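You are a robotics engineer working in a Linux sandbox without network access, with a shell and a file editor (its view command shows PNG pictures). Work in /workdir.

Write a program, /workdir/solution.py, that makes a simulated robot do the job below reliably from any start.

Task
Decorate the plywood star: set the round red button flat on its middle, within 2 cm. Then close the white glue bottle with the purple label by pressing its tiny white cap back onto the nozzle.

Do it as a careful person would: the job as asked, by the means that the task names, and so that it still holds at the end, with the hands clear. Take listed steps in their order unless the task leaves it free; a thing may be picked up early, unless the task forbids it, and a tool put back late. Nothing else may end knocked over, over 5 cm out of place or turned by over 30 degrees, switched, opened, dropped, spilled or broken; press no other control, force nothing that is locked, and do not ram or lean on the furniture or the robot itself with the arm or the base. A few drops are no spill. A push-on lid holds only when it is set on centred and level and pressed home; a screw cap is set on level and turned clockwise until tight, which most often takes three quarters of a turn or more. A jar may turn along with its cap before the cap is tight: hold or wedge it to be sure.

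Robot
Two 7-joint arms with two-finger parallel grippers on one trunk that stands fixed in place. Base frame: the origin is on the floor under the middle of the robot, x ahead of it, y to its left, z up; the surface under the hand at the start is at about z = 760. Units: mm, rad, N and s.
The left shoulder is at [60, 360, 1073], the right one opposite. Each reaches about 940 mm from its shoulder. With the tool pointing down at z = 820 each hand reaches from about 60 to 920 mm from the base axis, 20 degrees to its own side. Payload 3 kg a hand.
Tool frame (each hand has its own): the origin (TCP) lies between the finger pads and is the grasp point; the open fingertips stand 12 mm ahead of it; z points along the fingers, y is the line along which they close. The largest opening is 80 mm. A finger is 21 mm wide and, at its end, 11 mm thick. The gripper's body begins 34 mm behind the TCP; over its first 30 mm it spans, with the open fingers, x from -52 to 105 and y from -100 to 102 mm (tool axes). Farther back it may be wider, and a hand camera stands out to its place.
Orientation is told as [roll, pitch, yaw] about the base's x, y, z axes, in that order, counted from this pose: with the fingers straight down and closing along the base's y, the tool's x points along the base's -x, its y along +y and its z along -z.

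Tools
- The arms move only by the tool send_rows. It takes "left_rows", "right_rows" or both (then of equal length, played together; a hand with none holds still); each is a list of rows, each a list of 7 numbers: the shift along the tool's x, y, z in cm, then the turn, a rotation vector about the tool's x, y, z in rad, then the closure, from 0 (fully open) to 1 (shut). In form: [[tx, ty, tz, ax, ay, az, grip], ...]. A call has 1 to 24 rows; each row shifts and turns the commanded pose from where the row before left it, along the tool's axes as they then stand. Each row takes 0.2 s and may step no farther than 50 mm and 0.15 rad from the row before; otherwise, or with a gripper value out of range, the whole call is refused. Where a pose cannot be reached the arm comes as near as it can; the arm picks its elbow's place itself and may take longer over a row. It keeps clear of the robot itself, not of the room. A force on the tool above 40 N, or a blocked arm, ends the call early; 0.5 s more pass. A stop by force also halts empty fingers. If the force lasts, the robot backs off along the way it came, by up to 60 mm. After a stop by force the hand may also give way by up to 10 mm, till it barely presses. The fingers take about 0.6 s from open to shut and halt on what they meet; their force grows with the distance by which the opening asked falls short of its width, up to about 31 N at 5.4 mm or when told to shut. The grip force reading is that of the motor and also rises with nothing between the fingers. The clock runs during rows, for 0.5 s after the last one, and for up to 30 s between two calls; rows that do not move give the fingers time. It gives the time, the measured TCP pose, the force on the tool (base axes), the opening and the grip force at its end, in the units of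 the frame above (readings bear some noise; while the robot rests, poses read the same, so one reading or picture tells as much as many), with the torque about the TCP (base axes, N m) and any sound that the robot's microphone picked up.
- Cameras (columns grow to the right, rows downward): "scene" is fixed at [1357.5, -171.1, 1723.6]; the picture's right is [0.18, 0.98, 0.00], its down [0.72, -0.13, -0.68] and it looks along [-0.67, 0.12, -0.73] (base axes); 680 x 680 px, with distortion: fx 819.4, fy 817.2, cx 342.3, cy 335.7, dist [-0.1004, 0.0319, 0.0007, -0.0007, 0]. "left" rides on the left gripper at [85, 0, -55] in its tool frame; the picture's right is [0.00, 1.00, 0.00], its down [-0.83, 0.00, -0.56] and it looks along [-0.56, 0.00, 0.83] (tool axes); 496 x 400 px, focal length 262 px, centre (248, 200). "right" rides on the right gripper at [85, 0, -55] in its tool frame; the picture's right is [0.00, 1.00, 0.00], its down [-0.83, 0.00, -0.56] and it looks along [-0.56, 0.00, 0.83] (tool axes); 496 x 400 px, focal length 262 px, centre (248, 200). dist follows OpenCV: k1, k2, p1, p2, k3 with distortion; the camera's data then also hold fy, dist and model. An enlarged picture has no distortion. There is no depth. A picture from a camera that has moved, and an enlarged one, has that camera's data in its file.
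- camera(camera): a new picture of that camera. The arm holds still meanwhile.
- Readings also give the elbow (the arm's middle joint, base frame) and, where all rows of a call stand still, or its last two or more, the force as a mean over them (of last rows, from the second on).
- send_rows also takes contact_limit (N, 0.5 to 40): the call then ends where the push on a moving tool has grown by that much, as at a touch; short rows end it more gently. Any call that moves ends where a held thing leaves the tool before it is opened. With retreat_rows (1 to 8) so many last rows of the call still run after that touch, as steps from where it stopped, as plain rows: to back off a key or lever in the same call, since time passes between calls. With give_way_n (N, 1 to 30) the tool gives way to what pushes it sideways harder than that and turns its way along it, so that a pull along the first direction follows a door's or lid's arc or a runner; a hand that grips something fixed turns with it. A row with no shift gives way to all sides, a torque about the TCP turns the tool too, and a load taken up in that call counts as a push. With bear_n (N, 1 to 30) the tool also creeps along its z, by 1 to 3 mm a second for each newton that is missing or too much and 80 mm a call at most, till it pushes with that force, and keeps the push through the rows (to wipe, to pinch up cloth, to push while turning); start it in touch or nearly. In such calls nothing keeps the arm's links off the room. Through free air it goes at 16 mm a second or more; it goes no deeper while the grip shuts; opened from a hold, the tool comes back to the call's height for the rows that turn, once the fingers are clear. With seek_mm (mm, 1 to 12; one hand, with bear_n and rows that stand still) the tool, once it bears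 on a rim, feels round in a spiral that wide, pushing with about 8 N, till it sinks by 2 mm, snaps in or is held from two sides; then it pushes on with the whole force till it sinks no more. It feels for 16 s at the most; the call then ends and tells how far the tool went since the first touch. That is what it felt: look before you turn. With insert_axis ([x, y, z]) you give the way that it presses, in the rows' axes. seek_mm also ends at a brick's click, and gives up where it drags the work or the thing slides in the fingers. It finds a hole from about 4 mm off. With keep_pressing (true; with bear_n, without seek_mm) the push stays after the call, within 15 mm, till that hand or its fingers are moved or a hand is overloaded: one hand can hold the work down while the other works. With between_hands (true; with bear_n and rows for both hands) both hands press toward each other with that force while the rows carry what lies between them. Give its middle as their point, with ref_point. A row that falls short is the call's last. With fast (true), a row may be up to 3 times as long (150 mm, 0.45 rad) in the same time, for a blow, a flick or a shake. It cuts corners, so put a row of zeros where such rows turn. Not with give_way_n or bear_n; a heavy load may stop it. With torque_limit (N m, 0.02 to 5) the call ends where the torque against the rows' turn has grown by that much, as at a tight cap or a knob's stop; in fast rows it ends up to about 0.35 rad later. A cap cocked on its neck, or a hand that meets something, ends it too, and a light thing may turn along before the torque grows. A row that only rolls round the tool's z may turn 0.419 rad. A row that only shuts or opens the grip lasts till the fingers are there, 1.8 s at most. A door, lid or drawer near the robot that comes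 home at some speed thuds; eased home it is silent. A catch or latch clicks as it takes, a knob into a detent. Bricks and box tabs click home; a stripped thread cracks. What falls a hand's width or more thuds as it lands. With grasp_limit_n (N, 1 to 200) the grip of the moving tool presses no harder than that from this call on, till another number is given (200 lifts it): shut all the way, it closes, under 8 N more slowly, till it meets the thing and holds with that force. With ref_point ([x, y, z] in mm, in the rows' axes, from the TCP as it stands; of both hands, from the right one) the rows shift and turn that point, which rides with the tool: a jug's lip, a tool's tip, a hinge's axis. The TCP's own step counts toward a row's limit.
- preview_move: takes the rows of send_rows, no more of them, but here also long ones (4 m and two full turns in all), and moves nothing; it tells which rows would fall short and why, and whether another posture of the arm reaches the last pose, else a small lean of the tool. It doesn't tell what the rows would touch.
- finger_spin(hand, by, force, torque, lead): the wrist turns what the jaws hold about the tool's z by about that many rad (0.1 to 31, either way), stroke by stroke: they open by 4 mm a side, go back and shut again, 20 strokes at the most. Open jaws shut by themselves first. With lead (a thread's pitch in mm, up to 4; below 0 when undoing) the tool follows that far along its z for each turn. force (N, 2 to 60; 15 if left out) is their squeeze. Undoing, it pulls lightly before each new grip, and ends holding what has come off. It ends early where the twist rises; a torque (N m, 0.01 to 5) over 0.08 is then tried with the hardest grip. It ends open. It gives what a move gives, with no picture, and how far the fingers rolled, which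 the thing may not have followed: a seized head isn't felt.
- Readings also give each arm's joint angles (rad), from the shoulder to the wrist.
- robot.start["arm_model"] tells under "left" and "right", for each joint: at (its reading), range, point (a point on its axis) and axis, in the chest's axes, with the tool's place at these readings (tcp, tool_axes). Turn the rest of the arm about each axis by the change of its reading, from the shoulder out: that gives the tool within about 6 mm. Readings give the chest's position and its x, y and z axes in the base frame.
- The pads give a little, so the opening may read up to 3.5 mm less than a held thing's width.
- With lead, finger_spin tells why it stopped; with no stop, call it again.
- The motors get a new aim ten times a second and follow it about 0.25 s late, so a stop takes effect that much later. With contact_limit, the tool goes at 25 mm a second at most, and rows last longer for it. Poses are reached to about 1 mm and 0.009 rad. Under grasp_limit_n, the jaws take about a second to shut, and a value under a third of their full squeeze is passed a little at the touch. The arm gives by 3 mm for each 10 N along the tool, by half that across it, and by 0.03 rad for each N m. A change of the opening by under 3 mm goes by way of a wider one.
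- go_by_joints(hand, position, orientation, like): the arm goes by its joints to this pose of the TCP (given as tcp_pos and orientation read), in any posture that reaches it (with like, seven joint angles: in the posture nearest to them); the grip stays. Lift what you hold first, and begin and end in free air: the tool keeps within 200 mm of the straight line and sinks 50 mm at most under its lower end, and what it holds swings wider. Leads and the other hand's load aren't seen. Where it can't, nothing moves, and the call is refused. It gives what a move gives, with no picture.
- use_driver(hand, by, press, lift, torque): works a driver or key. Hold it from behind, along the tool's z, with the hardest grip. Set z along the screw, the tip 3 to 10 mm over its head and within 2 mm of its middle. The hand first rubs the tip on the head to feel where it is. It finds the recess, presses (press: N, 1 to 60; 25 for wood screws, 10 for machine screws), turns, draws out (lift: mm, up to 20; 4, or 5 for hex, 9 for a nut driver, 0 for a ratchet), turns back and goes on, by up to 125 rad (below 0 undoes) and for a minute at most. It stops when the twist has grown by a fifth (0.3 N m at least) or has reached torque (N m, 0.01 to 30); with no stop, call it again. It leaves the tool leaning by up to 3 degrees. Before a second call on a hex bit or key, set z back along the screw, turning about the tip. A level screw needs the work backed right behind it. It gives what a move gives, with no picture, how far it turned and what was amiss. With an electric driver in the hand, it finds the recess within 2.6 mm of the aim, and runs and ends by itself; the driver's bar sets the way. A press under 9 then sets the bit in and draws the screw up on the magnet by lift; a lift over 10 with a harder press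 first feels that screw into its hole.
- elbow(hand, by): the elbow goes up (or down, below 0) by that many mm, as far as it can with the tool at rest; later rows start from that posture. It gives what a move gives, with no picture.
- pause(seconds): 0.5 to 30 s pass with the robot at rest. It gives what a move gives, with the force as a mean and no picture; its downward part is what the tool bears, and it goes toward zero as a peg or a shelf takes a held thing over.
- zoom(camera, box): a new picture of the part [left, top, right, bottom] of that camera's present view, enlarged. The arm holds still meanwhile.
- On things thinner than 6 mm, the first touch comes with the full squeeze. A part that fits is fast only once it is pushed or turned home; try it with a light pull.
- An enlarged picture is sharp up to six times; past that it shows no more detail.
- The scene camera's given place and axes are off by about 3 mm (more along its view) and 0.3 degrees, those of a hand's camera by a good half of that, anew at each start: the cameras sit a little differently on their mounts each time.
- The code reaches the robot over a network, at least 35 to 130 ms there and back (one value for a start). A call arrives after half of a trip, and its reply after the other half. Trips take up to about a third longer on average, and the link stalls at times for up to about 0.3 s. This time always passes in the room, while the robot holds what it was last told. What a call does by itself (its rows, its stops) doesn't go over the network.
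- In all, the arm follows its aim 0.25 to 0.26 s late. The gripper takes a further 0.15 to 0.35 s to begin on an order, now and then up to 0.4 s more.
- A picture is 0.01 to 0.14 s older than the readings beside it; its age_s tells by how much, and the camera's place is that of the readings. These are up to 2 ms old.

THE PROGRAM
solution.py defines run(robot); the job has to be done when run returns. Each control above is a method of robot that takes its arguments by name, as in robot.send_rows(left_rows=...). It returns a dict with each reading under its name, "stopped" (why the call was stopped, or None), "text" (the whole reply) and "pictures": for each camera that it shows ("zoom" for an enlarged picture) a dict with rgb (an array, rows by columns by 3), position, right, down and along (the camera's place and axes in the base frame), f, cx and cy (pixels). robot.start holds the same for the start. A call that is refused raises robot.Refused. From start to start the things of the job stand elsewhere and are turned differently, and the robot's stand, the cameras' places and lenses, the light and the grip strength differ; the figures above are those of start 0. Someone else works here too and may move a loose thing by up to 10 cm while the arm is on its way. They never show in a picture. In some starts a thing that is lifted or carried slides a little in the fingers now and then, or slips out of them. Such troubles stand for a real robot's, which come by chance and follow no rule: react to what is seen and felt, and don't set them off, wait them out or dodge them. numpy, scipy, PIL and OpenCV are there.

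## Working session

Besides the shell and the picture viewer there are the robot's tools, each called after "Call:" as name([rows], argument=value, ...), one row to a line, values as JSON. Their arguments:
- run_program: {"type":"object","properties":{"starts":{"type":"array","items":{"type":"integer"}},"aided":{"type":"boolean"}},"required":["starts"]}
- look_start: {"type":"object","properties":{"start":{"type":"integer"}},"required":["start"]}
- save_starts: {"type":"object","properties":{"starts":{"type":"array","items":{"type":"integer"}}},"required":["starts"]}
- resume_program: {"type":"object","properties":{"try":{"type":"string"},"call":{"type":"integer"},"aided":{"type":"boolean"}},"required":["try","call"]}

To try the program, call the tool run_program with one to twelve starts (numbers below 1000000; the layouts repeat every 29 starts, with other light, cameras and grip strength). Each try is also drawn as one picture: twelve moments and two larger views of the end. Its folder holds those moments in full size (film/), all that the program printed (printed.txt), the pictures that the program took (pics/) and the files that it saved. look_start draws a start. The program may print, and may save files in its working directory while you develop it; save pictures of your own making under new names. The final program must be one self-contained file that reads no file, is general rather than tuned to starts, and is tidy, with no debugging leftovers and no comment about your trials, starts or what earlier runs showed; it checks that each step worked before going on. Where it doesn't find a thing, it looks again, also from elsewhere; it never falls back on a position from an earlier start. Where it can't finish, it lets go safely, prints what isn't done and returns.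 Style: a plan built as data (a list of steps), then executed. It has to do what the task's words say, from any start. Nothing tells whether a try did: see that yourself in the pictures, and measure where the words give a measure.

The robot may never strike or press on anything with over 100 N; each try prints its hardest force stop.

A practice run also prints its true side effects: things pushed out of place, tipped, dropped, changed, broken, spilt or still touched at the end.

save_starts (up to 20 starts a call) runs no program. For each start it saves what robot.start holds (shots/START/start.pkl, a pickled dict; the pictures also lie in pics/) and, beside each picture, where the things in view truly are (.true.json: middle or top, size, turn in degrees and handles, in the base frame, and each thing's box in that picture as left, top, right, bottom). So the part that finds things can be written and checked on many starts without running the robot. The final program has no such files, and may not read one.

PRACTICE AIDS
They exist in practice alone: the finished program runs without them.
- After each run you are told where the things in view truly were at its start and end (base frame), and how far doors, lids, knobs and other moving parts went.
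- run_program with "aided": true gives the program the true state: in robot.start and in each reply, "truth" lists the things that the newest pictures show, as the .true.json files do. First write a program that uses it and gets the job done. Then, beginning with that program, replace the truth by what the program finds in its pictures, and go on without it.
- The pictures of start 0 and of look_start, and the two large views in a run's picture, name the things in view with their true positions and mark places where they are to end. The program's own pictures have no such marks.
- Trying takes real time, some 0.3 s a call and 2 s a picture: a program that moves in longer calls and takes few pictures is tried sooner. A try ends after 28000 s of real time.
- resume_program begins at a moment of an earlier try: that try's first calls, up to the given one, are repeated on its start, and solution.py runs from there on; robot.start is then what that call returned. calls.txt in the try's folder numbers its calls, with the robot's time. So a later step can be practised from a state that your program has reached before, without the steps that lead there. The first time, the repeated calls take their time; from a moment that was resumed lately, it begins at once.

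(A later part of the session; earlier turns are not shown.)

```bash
            if self.snapped or arm.aim[2] < lowest + 0.5:
                return
            arm.move(at_height(arm.aim, lowest), step=0.5, touch=force)
            self.snapped = "snap" in (arm.reply.get("heard") or "")

    def press_cap(self):
        arm, self.snapped = self.left, False
        for _ in range(4):
            meeting = self.aim_cap()
            arm.settle(meeting + 2.5 * UP)
            if not arm.move(arm.aim - 7 * UP, step=0.6, touch=2):
                break
            arm.move(arm.aim + 16 * UP, step=4)
        else:
            raise Setback("the cap keeps landing on its rim")
        try:
            lowest = max(meeting[2] - 17, self.bottle[2] + COLLAR_HEIGHT + FINGER_WIDTH / 2 + 1)
            self.push_down(lowest, (10, 14, 18, 24))
        finally:
            arm.open(30)
            arm.move(arm.aim + 45 * heading(SIDE_YAW), step=10)

    def cap_height(self, view):
        """How far the cap on the nozzle stands above its home; None if no cap is seen there."""
        across, along = unit(np.cross(view.axes[2], UP)), unit(at_height(view.axes[2], 0))
        neck = match_shape([view], NECK, self.bottle, [8 * across, 8 * along], 0.6)
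        cap = match_shape([view], CAP, neck.place + (CAP_HOME + 2) * UP, [1.5 * across, 5 * UP], 0.5)
        return cap.place[2] - neck.place[2] - CAP_HOME if min(neck.score, cap.score) > 0.35 else None

    def confirm_cap(self):
        """See that the cap is home; one that only sits on the nozzle is pressed with the side of the shut fingers."""
        arm = self.left
        for attempt in range(4):
            height = self.cap_height(self.right.camera.close_up(self.bottle + 110 * UP, 30))
            if height is None:
                raise Setback("the cap is not on the nozzle")
            if height < (1.5 if self.snapped else 0.7) and (self.snapped or attempt):
                self.capped = True
                return
            self.snapped = False
            top = self.bottle + (CAP_HOME + height + CAP_LENGTH / 2 + FINGER_WIDTH / 2) * UP
            arm.grip(25)
            arm.move(at_height(arm.aim, top[2] + 8), *SIDE_TURN[-1])
            arm.move(top + 8 * UP + 2 * heading(SIDE_YAW), step=10)
            self.push_down(top[2] - height - 8, (10, 16, 24))
            arm.move(arm.aim + 8 * UP, step=4)
            arm.move(arm.aim + 45 * heading(SIDE_YAW), step=15)
        raise Setback("the cap does not go home")

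    # ------------------------------------------------------------ the end

    def look_over(self):
        self.look_down(self.left, self.bottle - 60 * heading(self.left.bearing(self.bottle)), SAFE_Z)
        if self.cap_height(self.left.camera.close_up(self.bottle + 110 * UP, 30)) is None:
            self.capped = False
            raise Setback("the cap is not on the bottle")
        self.look_down(self.left, self.star, SAFE_Z)
        self.check_button(self.left.camera.close_up(self.star, 70))
        self.retire(self.left)

    def let_go(self):
        """Set down whatever is held and take both hands clear."""
        for arm in (self.right, self.left):
            try:
                if arm.holds:
                    self.travel(arm, at_height(arm.aim, SAFE_Z), arm.yaw if arm.lean > -45 else SIDE_TURN[0][0], 0)
                    arm.feel_down(TABLE_Z + FINGER_LENGTH)
                    arm.open(arm.width + 14)
                self.retire(arm)
            except Setback as trouble:
                print(f"The {arm.name} hand could not be cleared: {trouble}")


# ---------------------------------------------------------------- the plan


@dataclass(frozen=True)
class Step:
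    name: str
    action: Callable
    back_to: str
    skip: Callable = lambda job: False
    tries: int = 6


def has_button(job):
    return job.right.holds


def is_capped(job):
    return job.capped


PLAN = [
    Step("find the star", Job.find_the_star, "find the star", tries=2),
    Step("find the button", Job.find_the_button, "find the button", has_button, tries=2),
    Step("pick up the button", Job.pick_button, "find the button", has_button, tries=10),
    Step("set the button on the star", Job.set_button, "find the star"),
    Step("find the bottle", Job.find_the_bottle, "find the bottle", tries=2),
    Step("lay down a badly held cap", Job.lay_cap_down, "find the bottle", lambda job: not job.left.holds),
    Step("find the cap", Job.find_the_cap, "find the bottle", is_capped, tries=2),
    Step("make room beside the cap", Job.make_room, "find the bottle", is_capped),
    Step("pick up the cap", Job.pick_cap, "find the bottle", is_capped, tries=10),
    Step("bring the cap over the nozzle", Job.carry_cap, "find the bottle", is_capped, tries=10),
    Step("press the cap on", Job.press_cap, "find the bottle", is_capped),
    Step("make sure that the cap is home", Job.confirm_cap, "find the bottle", is_capped),
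    Step("put the bottle back", Job.return_bottle, "find the bottle"),
    Step("look the work over", Job.look_over, "find the star", tries=3),
]


def run(robot):
    job, setbacks, index = Job(robot), Counter(), 0
    names = [step.name for step in PLAN]
    while index < len(PLAN):
        step = PLAN[index]
        try:
            if not step.skip(job):
                step.action(job)
            index += 1
        except (Setback, robot.Refused) as trouble:
            print(f"Could not {step.name}: {trouble}.")
            setbacks[step.name] += 1
            if setbacks[step.name] >= step.tries:
                job.let_go()
                print("Not done: " + "; ".join(names[index:]) + ".")
                return
            index = names.index(step.back_to)
    print("The button lies on the star and the glue bottle is closed.")
E
python3 - <<'E'
s=open('/workdir/dev/job.py').read()
old=s[s.index("    def pick_cap(self):"):s.index("    def lay_cap_down(self):")]
new='''    def hover_over_cap(self):
        """Look at the cap from just above, in the chosen grasp; tells whether its open end faces the camera."""
        arm, grasp, before = self.left, self.grasp, self.cap
        arm.open(CAP_OPENING)
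        self.travel(arm, grasp.tcp + 36 * UP, grasp.yaw, grasp.lean)
        view = arm.camera.close_up(before.place, 22)
        caps = find_caps(view, before.place, 15, 0.25, self.level_at(before.place))
        if not caps or caps[0].score < 0.4 or abs(caps[0].axis @ before.axis) < 0.9:
            raise Setback("the cap does not lie as it did")
        self.cap = Match(caps[0].place, caps[0].axis * np.sign(caps[0].axis @ before.axis), caps[0].score)
        return grasp.for_capping and shows_bore(view, self.cap)

    def pick_cap(self):
        if self.hover_over_cap():
            self.cap.axis = -self.cap.axis
            self.make_room()
            if self.hover_over_cap():
                raise Setback("both ends of the cap look open")
        yaw = self.grasp.yaw
        if self.grasp.for_capping:
            yaw += (azimuth(-self.cap.axis) - yaw + 180) % 360 - 180
        self.pinch(self.left, self.cap.place, yaw, CAP_WIDTHS, "cap")

'''
s=s.replace(old,new)
open('/workdir/dev/job.py','w').write(s)
E
cat > dev/debug.py <<'E'


# ======== development only
import pickle, traceback, sys, time
LOG, TRUTH, STATE = [], {}, {"step": ""}
def tp(n): return np.array(TRUTH[n]["centre"], float) if n in TRUTH else np.full(3, np.nan)
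class Spy:
    def __init__(self, robot):
        self.r, self.start, self.Refused, self.last, self.calls = robot, robot.start, robot.Refused, robot.start, 0
        self.note(robot.start)
    def note(self, r):
        for t in r.get("truth", []): TRUTH[t["name"]] = t
    def shot(self, r, cam):
        self.note(r); self.calls += 1
        f = sys._getframe(3); who = f.f_code.co_name
        LOG.append(dict(step=STATE["step"], tag=who, cam=cam, pic=list(r["pictures"].values())[0], truth=dict(TRUTH), call=self.calls,
                        white=white_of(self.start["pictures"][cam]), pose={a.name: (a.position, a.axes, a.width) for a in (STATE["job"].left, STATE["job"].right)}))
        return r
    def camera(self, camera): return self.shot(self.r.camera(camera=camera), camera)
    def zoom(self, camera, box): return self.shot(self.r.zoom(camera=camera, box=box), camera)
    def send_rows(self, **k):
        self.last = self.r.send_rows(**k); self.calls += 1
        if self.last.get("heard"): say("heard", self.last["heard"])
        return self.last
NOTES = []
def say(*a):
    with np.printoptions(precision=1, suppress=True): NOTES.append(" ".join(f"{v:.2f}" if isinstance(v, float) else str(v) for v in a))
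def spy_on(cls, name, fmt):
    f = getattr(cls, name)
    def g(self, *a, **k):
        r = f(self, *a, **k); say("   ", name, *fmt(self, a, r)); return r
    setattr(cls, name, g)
spy_on(Job, "choose_cap_grasp", lambda j, a, r: (r.tcp, r.yaw, r.lean, r.for_capping))
spy_on(Job, "see_cap", lambda j, a, r: (a[0], r and (r.place.round(1), r.axis.round(2), round(float(r.score), 2)), "true", tp("glue cap")))
spy_on(Job, "hover_over_cap", lambda j, a, r: (r, j.cap.place, j.cap.score, "true", tp("glue cap")))
spy_on(Job, "see_button", lambda j, a, r: (j.button, "true", tp("button"), j.right.yaw, j.right.lean))
spy_on(Job, "see_bottle", lambda j, a, r: (j.bottle, "true", tp("glue bottle")))
spy_on(Job, "measure_cap", lambda j, a, r: ("rel", r[0].place - r[1], "true", tp("glue cap") - at_height(tp("glue bottle"), 762), "tilt", math.degrees(math.asin(r[0].axis @ heading(105))), "score", r[0].score, "intool", j.left.axes.T @ (r[0].place - j.left.position)))
spy_on(Job, "cap_height", lambda j, a, r: (r, "true", tp("glue cap")))
spy_on(Job, "push_down", lambda j, a, r: (j.snapped, j.left.position, a[0]))
spy_on(Arm, "feel_down", lambda m, a, r: (r, m.yaw, m.lean, m.reply[m.name + "_ft_force"]))
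spy_on(Arm, "grip", lambda m, a, r: (m.width,))
spy_on(Arm, "settle", lambda m, a, r: (m.position - a[0],))
def wrap(step):
    def action(job):
        STATE["job"], STATE["step"] = job, step.name
        say(f"{step.name} [call {job.left.robot.calls}, t={job.left.robot.last['clock']}]")
        try: (HOOKS.get(step.name) or (lambda job, act: act(job)))(job, step.action)
        except Setback as e: say("  SETBACK", e); raise
    return Step(step.name, action, step.back_to, step.skip, step.tries)
HOOKS = {}
PLAN = [wrap(s) for s in PLAN]
real_run = run
def run(robot):
    try: real_run(Spy(robot))
    except Exception: print(traceback.format_exc()[-700:])
    finally:
        pickle.dump(LOG, open("log.pkl", "wb")); open("notes.txt", "w").write("\n".join(NOTES) + "\n")
E
cat > dev/build.sh <<'E'
#!/bin/bash
# usage: build.sh [extra dev files...]
cd /workdir/dev; cat head.py view.py find.py motion.py job.py "$@" > ../solution.py; python3 -m pyflakes ../solution.py 2>/dev/null; python3 -c "exec(open('../solution.py').read())"; wc -l ../solution.py
E
chmod +x dev/build.sh; dev/build.sh debug.py
```

```text
1219 ../solution.py
```

Call:
run_program(starts=[4,9], aided=true)

```text
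start 4: the program ran to its end; ended at 1068 s after 686 calls; force stops 0; side effects: elf left forearm was changed; picture: runs/012_start4/film.png
truly, at the start (base frame, mm): button middle [653.0, -143.0, 762.0], turned -36.0 degrees; plywood star middle [679.0, -33.0, 763.0], turned 90.0 degrees; glue bottle middle [719.0, 129.0, 823.0], turned 60.0 degrees; elf right lower leg middle [561.0, 254.0, 763.0], turned to 0.0 degrees (shut 0.0, open 45.0); cutting mat middle [550.0, 250.0, 761.0], turned -90.0 degrees; elf right thigh middle [616.0, 279.0, 763.0], turned to 0.0 degrees (shut 0.0, open 40.0); elf left thigh middle [595.0, 351.0, 763.0], turned to -0.0 degrees (shut 0.0, open -40.0); elf left lower leg middle [530.0, 349.0, 763.0], turned to -0.0 degrees (shut 0.0, open -45.0); elf right forearm middle [698.0, 242.0, 763.0], turned to 0.0 degrees (shut 0.0, open 80.0); white card middle [559.0, 106.0, 762.0]; pick-up tool middle [562.0, 91.0, 768.0], turned -20.0 degrees; stud pot lid middle [572.0, -189.0, 764.0], turned -90.0 degrees; elf right upper arm middle [731.0, 287.0, 763.0], turned to 0.0 degrees (shut 0.0, open 60.0); postal scale tare button middle [751.0, -255.0, 779.0], slid to -0.0 (shut 0.0, open 2.0); gift tag middle [675.0, -285.0, 761.0], turned -94.0 degrees; gift tag middle [570.0, -285.0, 761.0], turned -84.0 degrees
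truly, at the end (base frame, mm): button middle [681.0, -30.0, 767.0], turned -40.0 degrees; plywood star middle [679.0, -33.0, 763.0], turned 90.0 degrees; glue bottle middle [611.0, 67.0, 823.0], turned 58.0 degrees; embossing folder middle [584.0, -430.0, 822.0], turned to -0.0 degrees (shut 0.0, open 100.0); press bed middle [595.0, -430.0, 816.0], slid to 0.0 (shut 0.0, open 172.0); elf left lower leg middle [543.0, 360.0, 763.0], turned to 1.4 degrees (shut 0.0, open -45.0); press crank middle [680.0, -453.0, 848.0], turned to 0.0 degrees (shut 0.0, open 1080.0); elf left thigh middle [608.0, 357.0, 763.0], turned to 0.0 degrees (shut 0.0, open -40.0); gift tag middle [570.0, -285.0, 761.0], turned -84.0 degrees; pencil middle [295.0, -430.0, 764.0], turned -82.0 degrees; elf right lower leg middle [564.0, 263.0, 763.0], turned to 0.5 degrees (shut 0.0, open 45.0); cutting mat middle [550.0, 250.0, 761.0], turned -90.0 degrees; eraser middle [360.0, -540.0, 766.0], turned -20.0 degrees; embossing press middle [680.0, -430.0, 818.0], turned -90.0 degrees; elf right thigh middle [621.0, 283.0, 763.0], turned to 0.6 degrees (shut 0.0, open 40.0); stud pot lid middle [572.0, -189.0, 764.0], turned -90.0 degrees
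truly, parts that move: elf right lower leg turns from 0 (shut) to 45 (open) degrees: 0 at the start, 0 to 0.5 on the way, 0.5 at the end; elf right thigh turns from 0 (shut) to 40 (open) degrees: 0 at the start, -0.2 to 0.6 on the way, 0.6 at the end; elf left thigh turns from 0 (shut) to -40 (open) degrees: -0 at the start, -0.1 to 0.3 on the way, 0 at the end; elf left lower leg turns from 0 (shut) to -45 (open) degrees: -0 at the start, -0 to 1.4 on the way, 1.4 at the end; elf right forearm turns from 0 (shut) to 80 (open) degrees: 0 at the start, -0.3 to 0.5 on the way, 0.5 at the end; elf right upper arm turns from 0 (shut) to 60 (open) degrees: 0 at the start, -1.7 to 0 on the way, -1.7 at the end; postal scale tare button slides from 0 (shut) to 2 (open) mm: -0 at the start, -0 to -0 on the way, -0 at the end; elf left forearm turns from 0 (shut) to -80 (open) degrees: -0 at the start, -0 to 26.4 on the way, 26.4 at the end
Could not set the button on the star: the button is not in the fingers.
Could not find the star: stopped in row 3 (right hand): the held thing left the tool; the commanded pose is now the measured one.
Could not set the button on the star: stopped in row 1 (right hand): the held thing left the tool; the commanded pose is now the measured one.
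Could not make room beside the cap: the bottle is not where it was.
Could not bring the cap over the nozzle: stopped in row 8 (left hand): the held thing left the tool; the commanded pose is now the measured one.
Could not bring the cap over the nozzle: the cap has to be laid down and taken again.
Could not bring the cap over the nozzle: stopped in row 4 (left hand): the held thing left the tool; the commanded pose is now the measured one.
Could not pick up the cap: the bottle is not where it was.
Could not pick up the cap: the cap does not lie as it did.
Could not make sure that the cap is home: the cap is not on the nozzle.
Could not find the bottle: the right arm fell short.
Could not pick up the cap: the cap does not lie as it did.
Could not find the cap: the cap is nowhere to be seen.
Could not pick up the cap: the cap does not lie as it did.
Could not pick up the cap: the cap does not lie as it did.
Could not pick up the cap: the cap does not lie as it did.
Could not pick up the cap: the cap does not lie as it did.
Could not pick up the cap: the cap does not lie as it did.
Could not pick up the cap: the cap does not lie as it did.
Could not find the cap: the left arm fell short.
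Not done: find the cap; make room beside the cap; pick up the cap; bring the cap over the nozzle; press the cap on; make sure that the cap is home; put the bottle back; look the work over.

start 9: the program ran to its end; ended at 211 s after 126 calls; force stops 0; side effects: none; picture: runs/012_start9/film.png
truly, at the start (base frame, mm): button middle [739.0, -206.0, 762.0], turned -102.0 degrees; plywood star middle [772.0, -37.0, 763.0], turned -81.0 degrees; glue bottle middle [769.0, 129.0, 823.0], turned 60.0 degrees; stud pot lid middle [622.0, -189.0, 764.0], turned -90.0 degrees; stud pot middle [572.0, -134.0, 769.0], turned -90.0 degrees; cutting mat middle [600.0, 250.0, 761.0], turned -90.0 degrees; elf right lower leg middle [611.0, 254.0, 763.0], turned to 0.0 degrees (shut 0.0, open 45.0); gift tag middle [620.0, -285.0, 761.0], turned -84.0 degrees; elf left lower leg middle [580.0, 349.0, 763.0], turned to -0.0 degrees (shut 0.0, open -45.0); embossing folder middle [634.0, -430.0, 822.0], turned to -0.0 degrees (shut 0.0, open 100.0); elf right thigh middle [666.0, 279.0, 763.0], turned to 0.0 degrees (shut 0.0, open 40.0); white card middle [609.0, 106.0, 762.0]; pick-up tool middle [612.0, 90.0, 768.0], turned -20.0 degrees; press bed middle [645.0, -430.0, 816.0], slid to 0.0 (shut 0.0, open 172.0); elf left thigh middle [645.0, 351.0, 763.0], turned to -0.0 degrees (shut 0.0, open -40.0); gift tag middle [725.0, -285.0, 761.0], turned -94.0 degrees
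truly, at the end (base frame, mm): button middle [769.0, -38.0, 767.0], turned -102.0 degrees; plywood star middle [772.0, -38.0, 763.0], turned -81.0 degrees; glue bottle middle [766.0, 126.0, 823.0], turned 60.0 degrees; embossing folder middle [634.0, -430.0, 822.0], turned to -0.0 degrees (shut 0.0, open 100.0); press bed middle [645.0, -430.0, 816.0], slid to 0.0 (shut 0.0, open 172.0); pencil middle [345.0, -430.0, 764.0], turned -82.0 degrees; elf left lower leg middle [580.0, 349.0, 763.0], turned to -0.0 degrees (shut 0.0, open -45.0); eraser middle [410.0, -540.0, 766.0], turned -20.0 degrees; ball stylus middle [476.0, 558.0, 767.0], turned -128.0 degrees; elf left thigh middle [645.0, 351.0, 763.0], turned to -0.0 degrees (shut 0.0, open -40.0); gift tag middle [620.0, -285.0, 761.0], turned -84.0 degrees; cutting mat middle [600.0, 250.0, 761.0], turned -90.0 degrees; press crank middle [730.0, -454.0, 848.0], turned to 0.0 degrees (shut 0.0, open 1080.0); elf right lower leg middle [611.0, 254.0, 763.0], turned to 0.0 degrees (shut 0.0, open 45.0); elf right thigh middle [666.0, 279.0, 763.0], turned to 0.0 degrees (shut 0.0, open 40.0); embossing press middle [730.0, -430.0, 818.0], turned -90.0 degrees
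truly, parts that move: elf right lower leg turns from 0 (shut) to 45 (open) degrees: 0 at the start, 0 to 0 on the way, 0 at the end; elf left lower leg turns from 0 (shut) to -45 (open) degrees: -0 at the start, -0 to -0 on the way, -0 at the end; embossing folder turns from 0 (shut) to 100 (open) degrees: -0 at the start, -0 to -0 on the way, -0 at the end; elf right thigh turns from 0 (shut) to 40 (open) degrees: 0 at the start, 0 to 0 on the way, 0 at the end; press bed slides from 0 (shut) to 172 (open) mm: 0 at the start, 0 to 0 on the way, 0 at the end; elf left thigh turns from 0 (shut) to -40 (open) degrees: -0 at the start, -0 to -0 on the way, -0 at the end; tweezers leaf turns from 0 (shut) to 5 (open) degrees: -0 at the start, -0 to -0 on the way, -0 at the end; postal scale tare button slides from 0 (shut) to 2 (open) mm: -0 at the start, -0 to -0 on the way, -0 at the end
The button lies on the star and the glue bottle is closed.
```

```bash
cd /workdir; ls; ls runs | tail -20; wc -l dev/*.py; cat runs/012_start4/notes.txt | head -200
```

```text
dev
pics
runs
shots
solution.py
start0
004_start0
005_start0
006_start0
007_start0
008_start1
008_start2
008_start3
009_start1
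010_start4
010_start5
011_start0
011_start10
011_start18
011_start25
011_start27
011_start6
011_start8
011_start9
012_start4
012_start9
   68 dev/base.py
   16 dev/data.py
   58 dev/debug.py
  154 dev/find.py
   85 dev/gather.py
   41 dev/head.py
  619 dev/job.py
   35 dev/kin.py
    9 dev/lib.py
  154 dev/motion.py
   94 dev/motion_old.py
   19 dev/prof.py
   10 dev/sheet.py
  193 dev/view.py
 1555 total
find the star [call 0, t=0.0]
find the button [call 7, t=7.6]
pick up the button [call 13, t=14.3]
    see_button [ 649.9 -143.5  763. ] true [ 653. -143.  762.] 19.76 0.00
    see_button [ 648.8 -144.2  763. ] true [ 653. -143.  762.] 20.00 0.00
    feel_down -1.00 20.00 0.00 [0.0, 0.4, 0.8]
    grip 20.80
set the button on the star [call 26, t=36.8]
  SETBACK the button is not in the fingers
find the star [call 28, t=39.2]
  SETBACK stopped in row 3 (right hand): the held thing left the tool; the commanded pose is now the measured one
find the star [call 29, t=40.3]
find the button [call 32, t=43.6]
pick up the button [call 34, t=45.5]
    see_button [695.9 -34.  763. ] true [697. -35. 767.] 27.10 0.00
    see_button [696.4 -33.8 763. ] true [697. -35. 767.] 90.00 0.00
    feel_down 4.10 90.00 0.00 [0.0, -0.6, 0.5]
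    grip 21.00
set the button on the star [call 46, t=65.1]
  SETBACK stopped in row 1 (right hand): the held thing left the tool; the commanded pose is now the measured one
find the star [call 50, t=68.0]
find the button [call 53, t=72.8]
pick up the button [call 57, t=77.1]
    see_button [678.  -35.9 763. ] true [679. -36. 767.] 27.08 0.00
    see_button [678.6 -37.6 763. ] true [679. -36. 767.] -60.00 0.00
    feel_down 4.10 -60.00 0.00 [0.8, 0.0, 0.2]
    grip 20.80
set the button on the star [call 70, t=99.9]
    feel_down 0.10 -60.00 0.00 [-0.3, -0.1, 0.9]
find the bottle [call 80, t=111.8]
find the cap [call 84, t=120.1]
    see_cap [742.1 136.2 766.2] (array([741.6, 135.9, 766.2]), array([0.9, 0.3, 0. ]), 0.69) true [742. 136. 766.]
make room beside the cap [call 96, t=137.4]
    choose_cap_grasp [741.6 135.9 773. ] -161.25 0 True
    see_bottle [718.  128.2 762. ] true [719. 129. 823.]
    grip 22.60
    feel_down -0.70 -163.30 0.00 [-0.7, -0.4, 0.4]
  SETBACK the bottle is not where it was
find the bottle [call 108, t=155.9]
find the cap [call 111, t=162.1]
    see_cap [741.6 135.9 766.2] (array([741.4, 135.9, 766.2]), array([0.9, 0.3, 0. ]), 0.71) true [742. 136. 766.]
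make room beside the cap [call 123, t=177.2]
    choose_cap_grasp [741.4 135.9 773. ] -161.25 0 True
    see_bottle [678.8 114.9 762. ] true [680. 116. 823.]
    grip 20.60
    feel_down -0.50 -180.00 0.00 [-0.6, 0.6, 1.3]
    see_bottle [632.7 115.1 762. ] true [634. 115. 823.]
pick up the cap [call 135, t=196.8]
    hover_over_cap False [742.1 136.2 766.2] 0.67 true [742. 136. 766.]
    feel_down 1.30 -161.25 0.00 [-0.5, -0.5, 0.4]
    grip 8.10
bring the cap over the nozzle [call 147, t=218.2]
    grip 8.00
heard thud
  SETBACK stopped in row 8 (left hand): the held thing left the tool; the commanded pose is now the measured one
find the bottle [call 149, t=222.0]
find the cap [call 154, t=230.2]
    see_cap [731.6 131.7 767.3] (array([731.4, 131.7, 767.3]), array([0., 0., 1.]), 0.83) true [732. 132. 767.]
make room beside the cap [call 166, t=245.8]
    choose_cap_grasp [727.4 131.7 775.3] -180.00 15.00 False
pick up the cap [call 166, t=245.8]
    hover_over_cap False [731.9 131.4 767.3] 0.86 true [732. 132. 767.]
    feel_down 0.89 -180.00 15.00 [0.0, -0.1, -0.1]
    grip 8.20
bring the cap over the nozzle [call 177, t=265.8]
  SETBACK the cap has to be laid down and taken again
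find the bottle [call 177, t=265.8]
lay down a badly held cap [call 182, t=276.2]
    feel_down 0.98 -90.00 -38.00 [0.2, -0.8, -0.1]
find the cap [call 187, t=286.6]
    see_cap [613.5 412.5 766.2] (array([613.2, 412.8, 766.2]), array([ 0.1, -1. ,  0. ]), 0.69) true [614. 413. 767.]
make room beside the cap [call 199, t=306.1]
    choose_cap_grasp [613.2 412.8 773. ] -86.25 0 True
pick up the cap [call 199, t=306.1]
    hover_over_cap True [614.  413.5 766.2] 0.73 true [614. 413. 767.]
    choose_cap_grasp [614.  413.5 773. ] 93.75 0 True
    hover_over_cap False [613.5 413.5 766.2] 0.76 true [614. 413. 767.]
    feel_down 3.20 93.75 0.00 [-0.1, 0.0, 1.2]
    grip 8.70
bring the cap over the nozzle [call 218, t=346.6]
    grip 8.20
heard thud
  SETBACK stopped in row 4 (left hand): the held thing left the tool; the commanded pose is now the measured one
find the bottle [call 222, t=353.8]
find the cap [call 227, t=360.7]
    see_cap [509.8 205.  766.2] None true [639. 235. 767.]
    see_cap [758.8  94.  766.2] None true [639. 235. 767.]
    see_cap [755.8  81.5 766.2] None true [639. 235. 767.]
    see_cap [755.3 230.5 766.2] None true [639. 235. 767.]
    see_cap [648.3 234.  766.2] (array([639.6, 234.8, 766.2]), array([0.3, 0.9, 0. ]), 0.58) true [639. 235. 767.]
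make room beside the cap [call 251, t=393.2]
    choose_cap_grasp [639.5 234.8 773. ] -108.75 0 True
pick up the cap [call 251, t=393.2]
    hover_over_cap True [639.8 234.8 766.2] 0.74 true [639. 235. 767.]
    choose_cap_grasp [639.8 234.8 773. ] 71.25 0 True
    see_bottle [633.5 113.  762. ] true [634. 115. 823.]
    grip 20.60
    feel_down 0.80 -111.80 0.00 [0.4, 0.2, -0.4]
  SETBACK the bottle is not where it was
find the bottle [call 269, t=424.5]
find the cap [call 274, t=431.8]
    see_cap [510.8 305.8 766.2] None true [639. 235. 767.]
    see_cap [756.3 243.2 766.2] None true [639. 235. 767.]
    see_cap [633.8 355.3 767.3] (array([630.6, 354.5, 767.3]), array([0., 0., 1.]), 0.52) true [639. 235. 767.]
make room beside the cap [call 300, t=466.6]
    choose_cap_grasp [634.4 353.5 775.3] -15.00 15.00 False
pick up the cap [call 300, t=466.6]
  SETBACK the cap does not lie as it did
find the bottle [call 304, t=478.7]
find the cap [call 309, t=486.4]
    see_cap [640.  235.5 766.2] (array([638.8, 234.5, 766.2]), array([0.3, 0.9, 0. ]), 0.7) true [639. 235. 767.]
make room beside the cap [call 321, t=503.6]
    choose_cap_grasp [638.8 234.5 773. ] -108.75 0 True
pick up the cap [call 321, t=503.6]
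    hover_over_cap True [639.8 234.8 766.2] 0.71 true [639. 235. 767.]
    choose_cap_grasp [639.8 234.8 773. ] 71.25 0 True
    hover_over_cap False [639.  235.  766.2] 0.69 true [639. 235. 767.]
    feel_down 1.90 71.25 0.00 [-0.2, 0.5, 1.6]
    grip 8.60
bring the cap over the nozzle [call 340, t=543.8]
    grip 8.10
press the cap on [call 350, t=562.5]
    measure_cap rel [ -4.2   2.2 141.8] true [ -3.   1. 144.] tilt -0.39 score 0.53 intool [-1.6  1.1  5. ]
    settle [-0.5 -0.3  1.4]
    measure_cap rel [ -1.2   1.1 143.8] true [ -1.   1. 145.] tilt -0.39 score 0.62 intool [-0.9  0.3  7.6]
    settle [-0.1 -0.2 -0.6]
heard snap
    push_down True [619.6  76.5 880. ] 873.26
make sure that the cap is home [call 367, t=586.3]
    cap_height None true [611.  67. 880.]
  SETBACK the cap is not on the nozzle
find the bottle [call 368, t=586.3]
  SETBACK the right arm fell short
find the bottle [call 369, t=590.3]
find the cap [call 378, t=603.3]
    see_cap [755.4  69.3 766.2] None true [611.  67. 880.]
    see_cap [755.4  82.3 766.2] None true [611.  67. 880.]
    see_cap [729.9 205.8 766.2] None true [611.  67. 880.]
    see_cap [696.4  17.3 766.2] None true [611.  67. 880.]
    see_cap [632.9 353.8 767.3] (array([630.4, 355.3, 767.3]), array([0., 0., 1.]), 0.48) true [611.  67. 880.]
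make room beside the cap [call 408, t=643.3]
    choose_cap_grasp [634.2 354.3 775.3] -15.00 15.00 False
pick up the cap [call 408, t=643.3]
  SETBACK the cap does not lie as it did
find the bottle [call 412, t=653.1]
find the cap [call 417, t=660.9]
    see_cap [546.4 432.8 766.2] None true [611.  67. 880.]
    see_cap [685.4 209.8 766.2] None true [611.  67. 880.]
    see_cap [542.4 479.3 766.2] None true [611.  67. 880.]
    see_cap [567.9 220.8 766.2] None true [611.  67. 880.]
    see_cap [733.9 478.8 766.2] None true [611.  67. 880.]
    see_cap [745.4 481.3 766.2] None true [611.  67. 880.]
    see_cap [760.4 220.8 766.2] None true [611.  67. 880.]
    see_cap [769.4 499.9 766.2] None true [611.  67. 880.]
    see_cap [640.4 510.9 766.2] None true [611.  67. 880.]
    see_cap [635.9 531.4 766.2] None true [611.  67. 880.]
    see_cap [389.9 220.8 766.2] None true [611.  67. 880.]
    see_cap [679.9 116.8 766.2] None true [611.  67. 880.]
    see_cap [794.4 225.3 766.2] None true [611.  67. 880.]
  SETBACK the cap is nowhere to be seen
find the bottle [call 481, t=746.2]
find the cap [call 486, t=754.0]
    see_cap [715.4  31.2 766.2] None true [611.  67. 880.]
    see_cap [763.9 179.7 766.2] (array([780.6, 163.2, 766.2]), array([0., 1., 0.]), 0.46) true [611.  67. 880.]
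make room beside the cap [call 502, t=780.7]
    choose_cap_grasp [780.6 163.2 773. ] -0.00 0 False
pick up the cap [call 502, t=780.7]
  SETBACK the cap does not lie as it did
find the bottle [call 507, t=792.0]
find the cap [call 512, t=800.3]
    see_cap [632.1 354.2 767.3] (array([630.4, 355. , 767.3]), array([0., 0., 1.]), 0.49) true [611.  67. 880.]
make room beside the cap [call 535, t=831.6]
    choose_cap_grasp [634.2 353.9 775.3] -15.00 15.00 False
pick up the cap [call 535, t=831.6]
  SETBACK the cap does not lie as it did
find the bottle [call 539, t=841.3]
find the cap [call 544, t=848.9]
    see_cap [545.9 433.  766.2] None true [611.  67. 880.]
    see_cap [542.9 479.  766.2] None true [611.  67. 880.]
    see_cap [567.9 221.  766.2] None true [611.  67. 880.]
    see_cap [556.4 363.5 766.2] None true [611.  67. 880.]
    see_cap [733.9 479.  766.2] None true [611.  67. 880.]
    see_cap [758.9 221.  766.2] None true [611.  67. 880.]
    see_cap [783.4 284.  766.2] (array([772.1, 269.5, 766.2]), array([0., 1., 0.]), 0.46) true [611.  67. 880.]
make room beside the cap [call 575, t=888.9]
    choose_cap_grasp [772.1 269.5 773. ] -90.00 0 True
pick up the cap [call 575, t=888.9]
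  SETBACK the cap does not lie as it did
find the bottle [call 580, t=901.6]
find the cap [call 585, t=910.2]
    see_cap [633.1 355.5 767.3] (array([630.6, 354.2, 767.3]), array([0., 0., 1.]), 0.51) true [611.  67. 880.]
make room beside the cap [call 608, t=940.3]
    choose_cap_grasp [634.4 353.2 775.3] -15.00 15.00 False
pick up the cap [call 608, t=940.3]
  SETBACK the cap does not lie as it did
find the bottle [call 612, t=949.9]
find the cap [call 617, t=957.6]
    see_cap [520.6 419.7 766.2] None true [611.  67. 880.]
    see_cap [542.6 481.2 766.2] None true [611.  67. 880.]
    see_cap [568.1 220.7 766.2] None true [611.  67. 880.]
```

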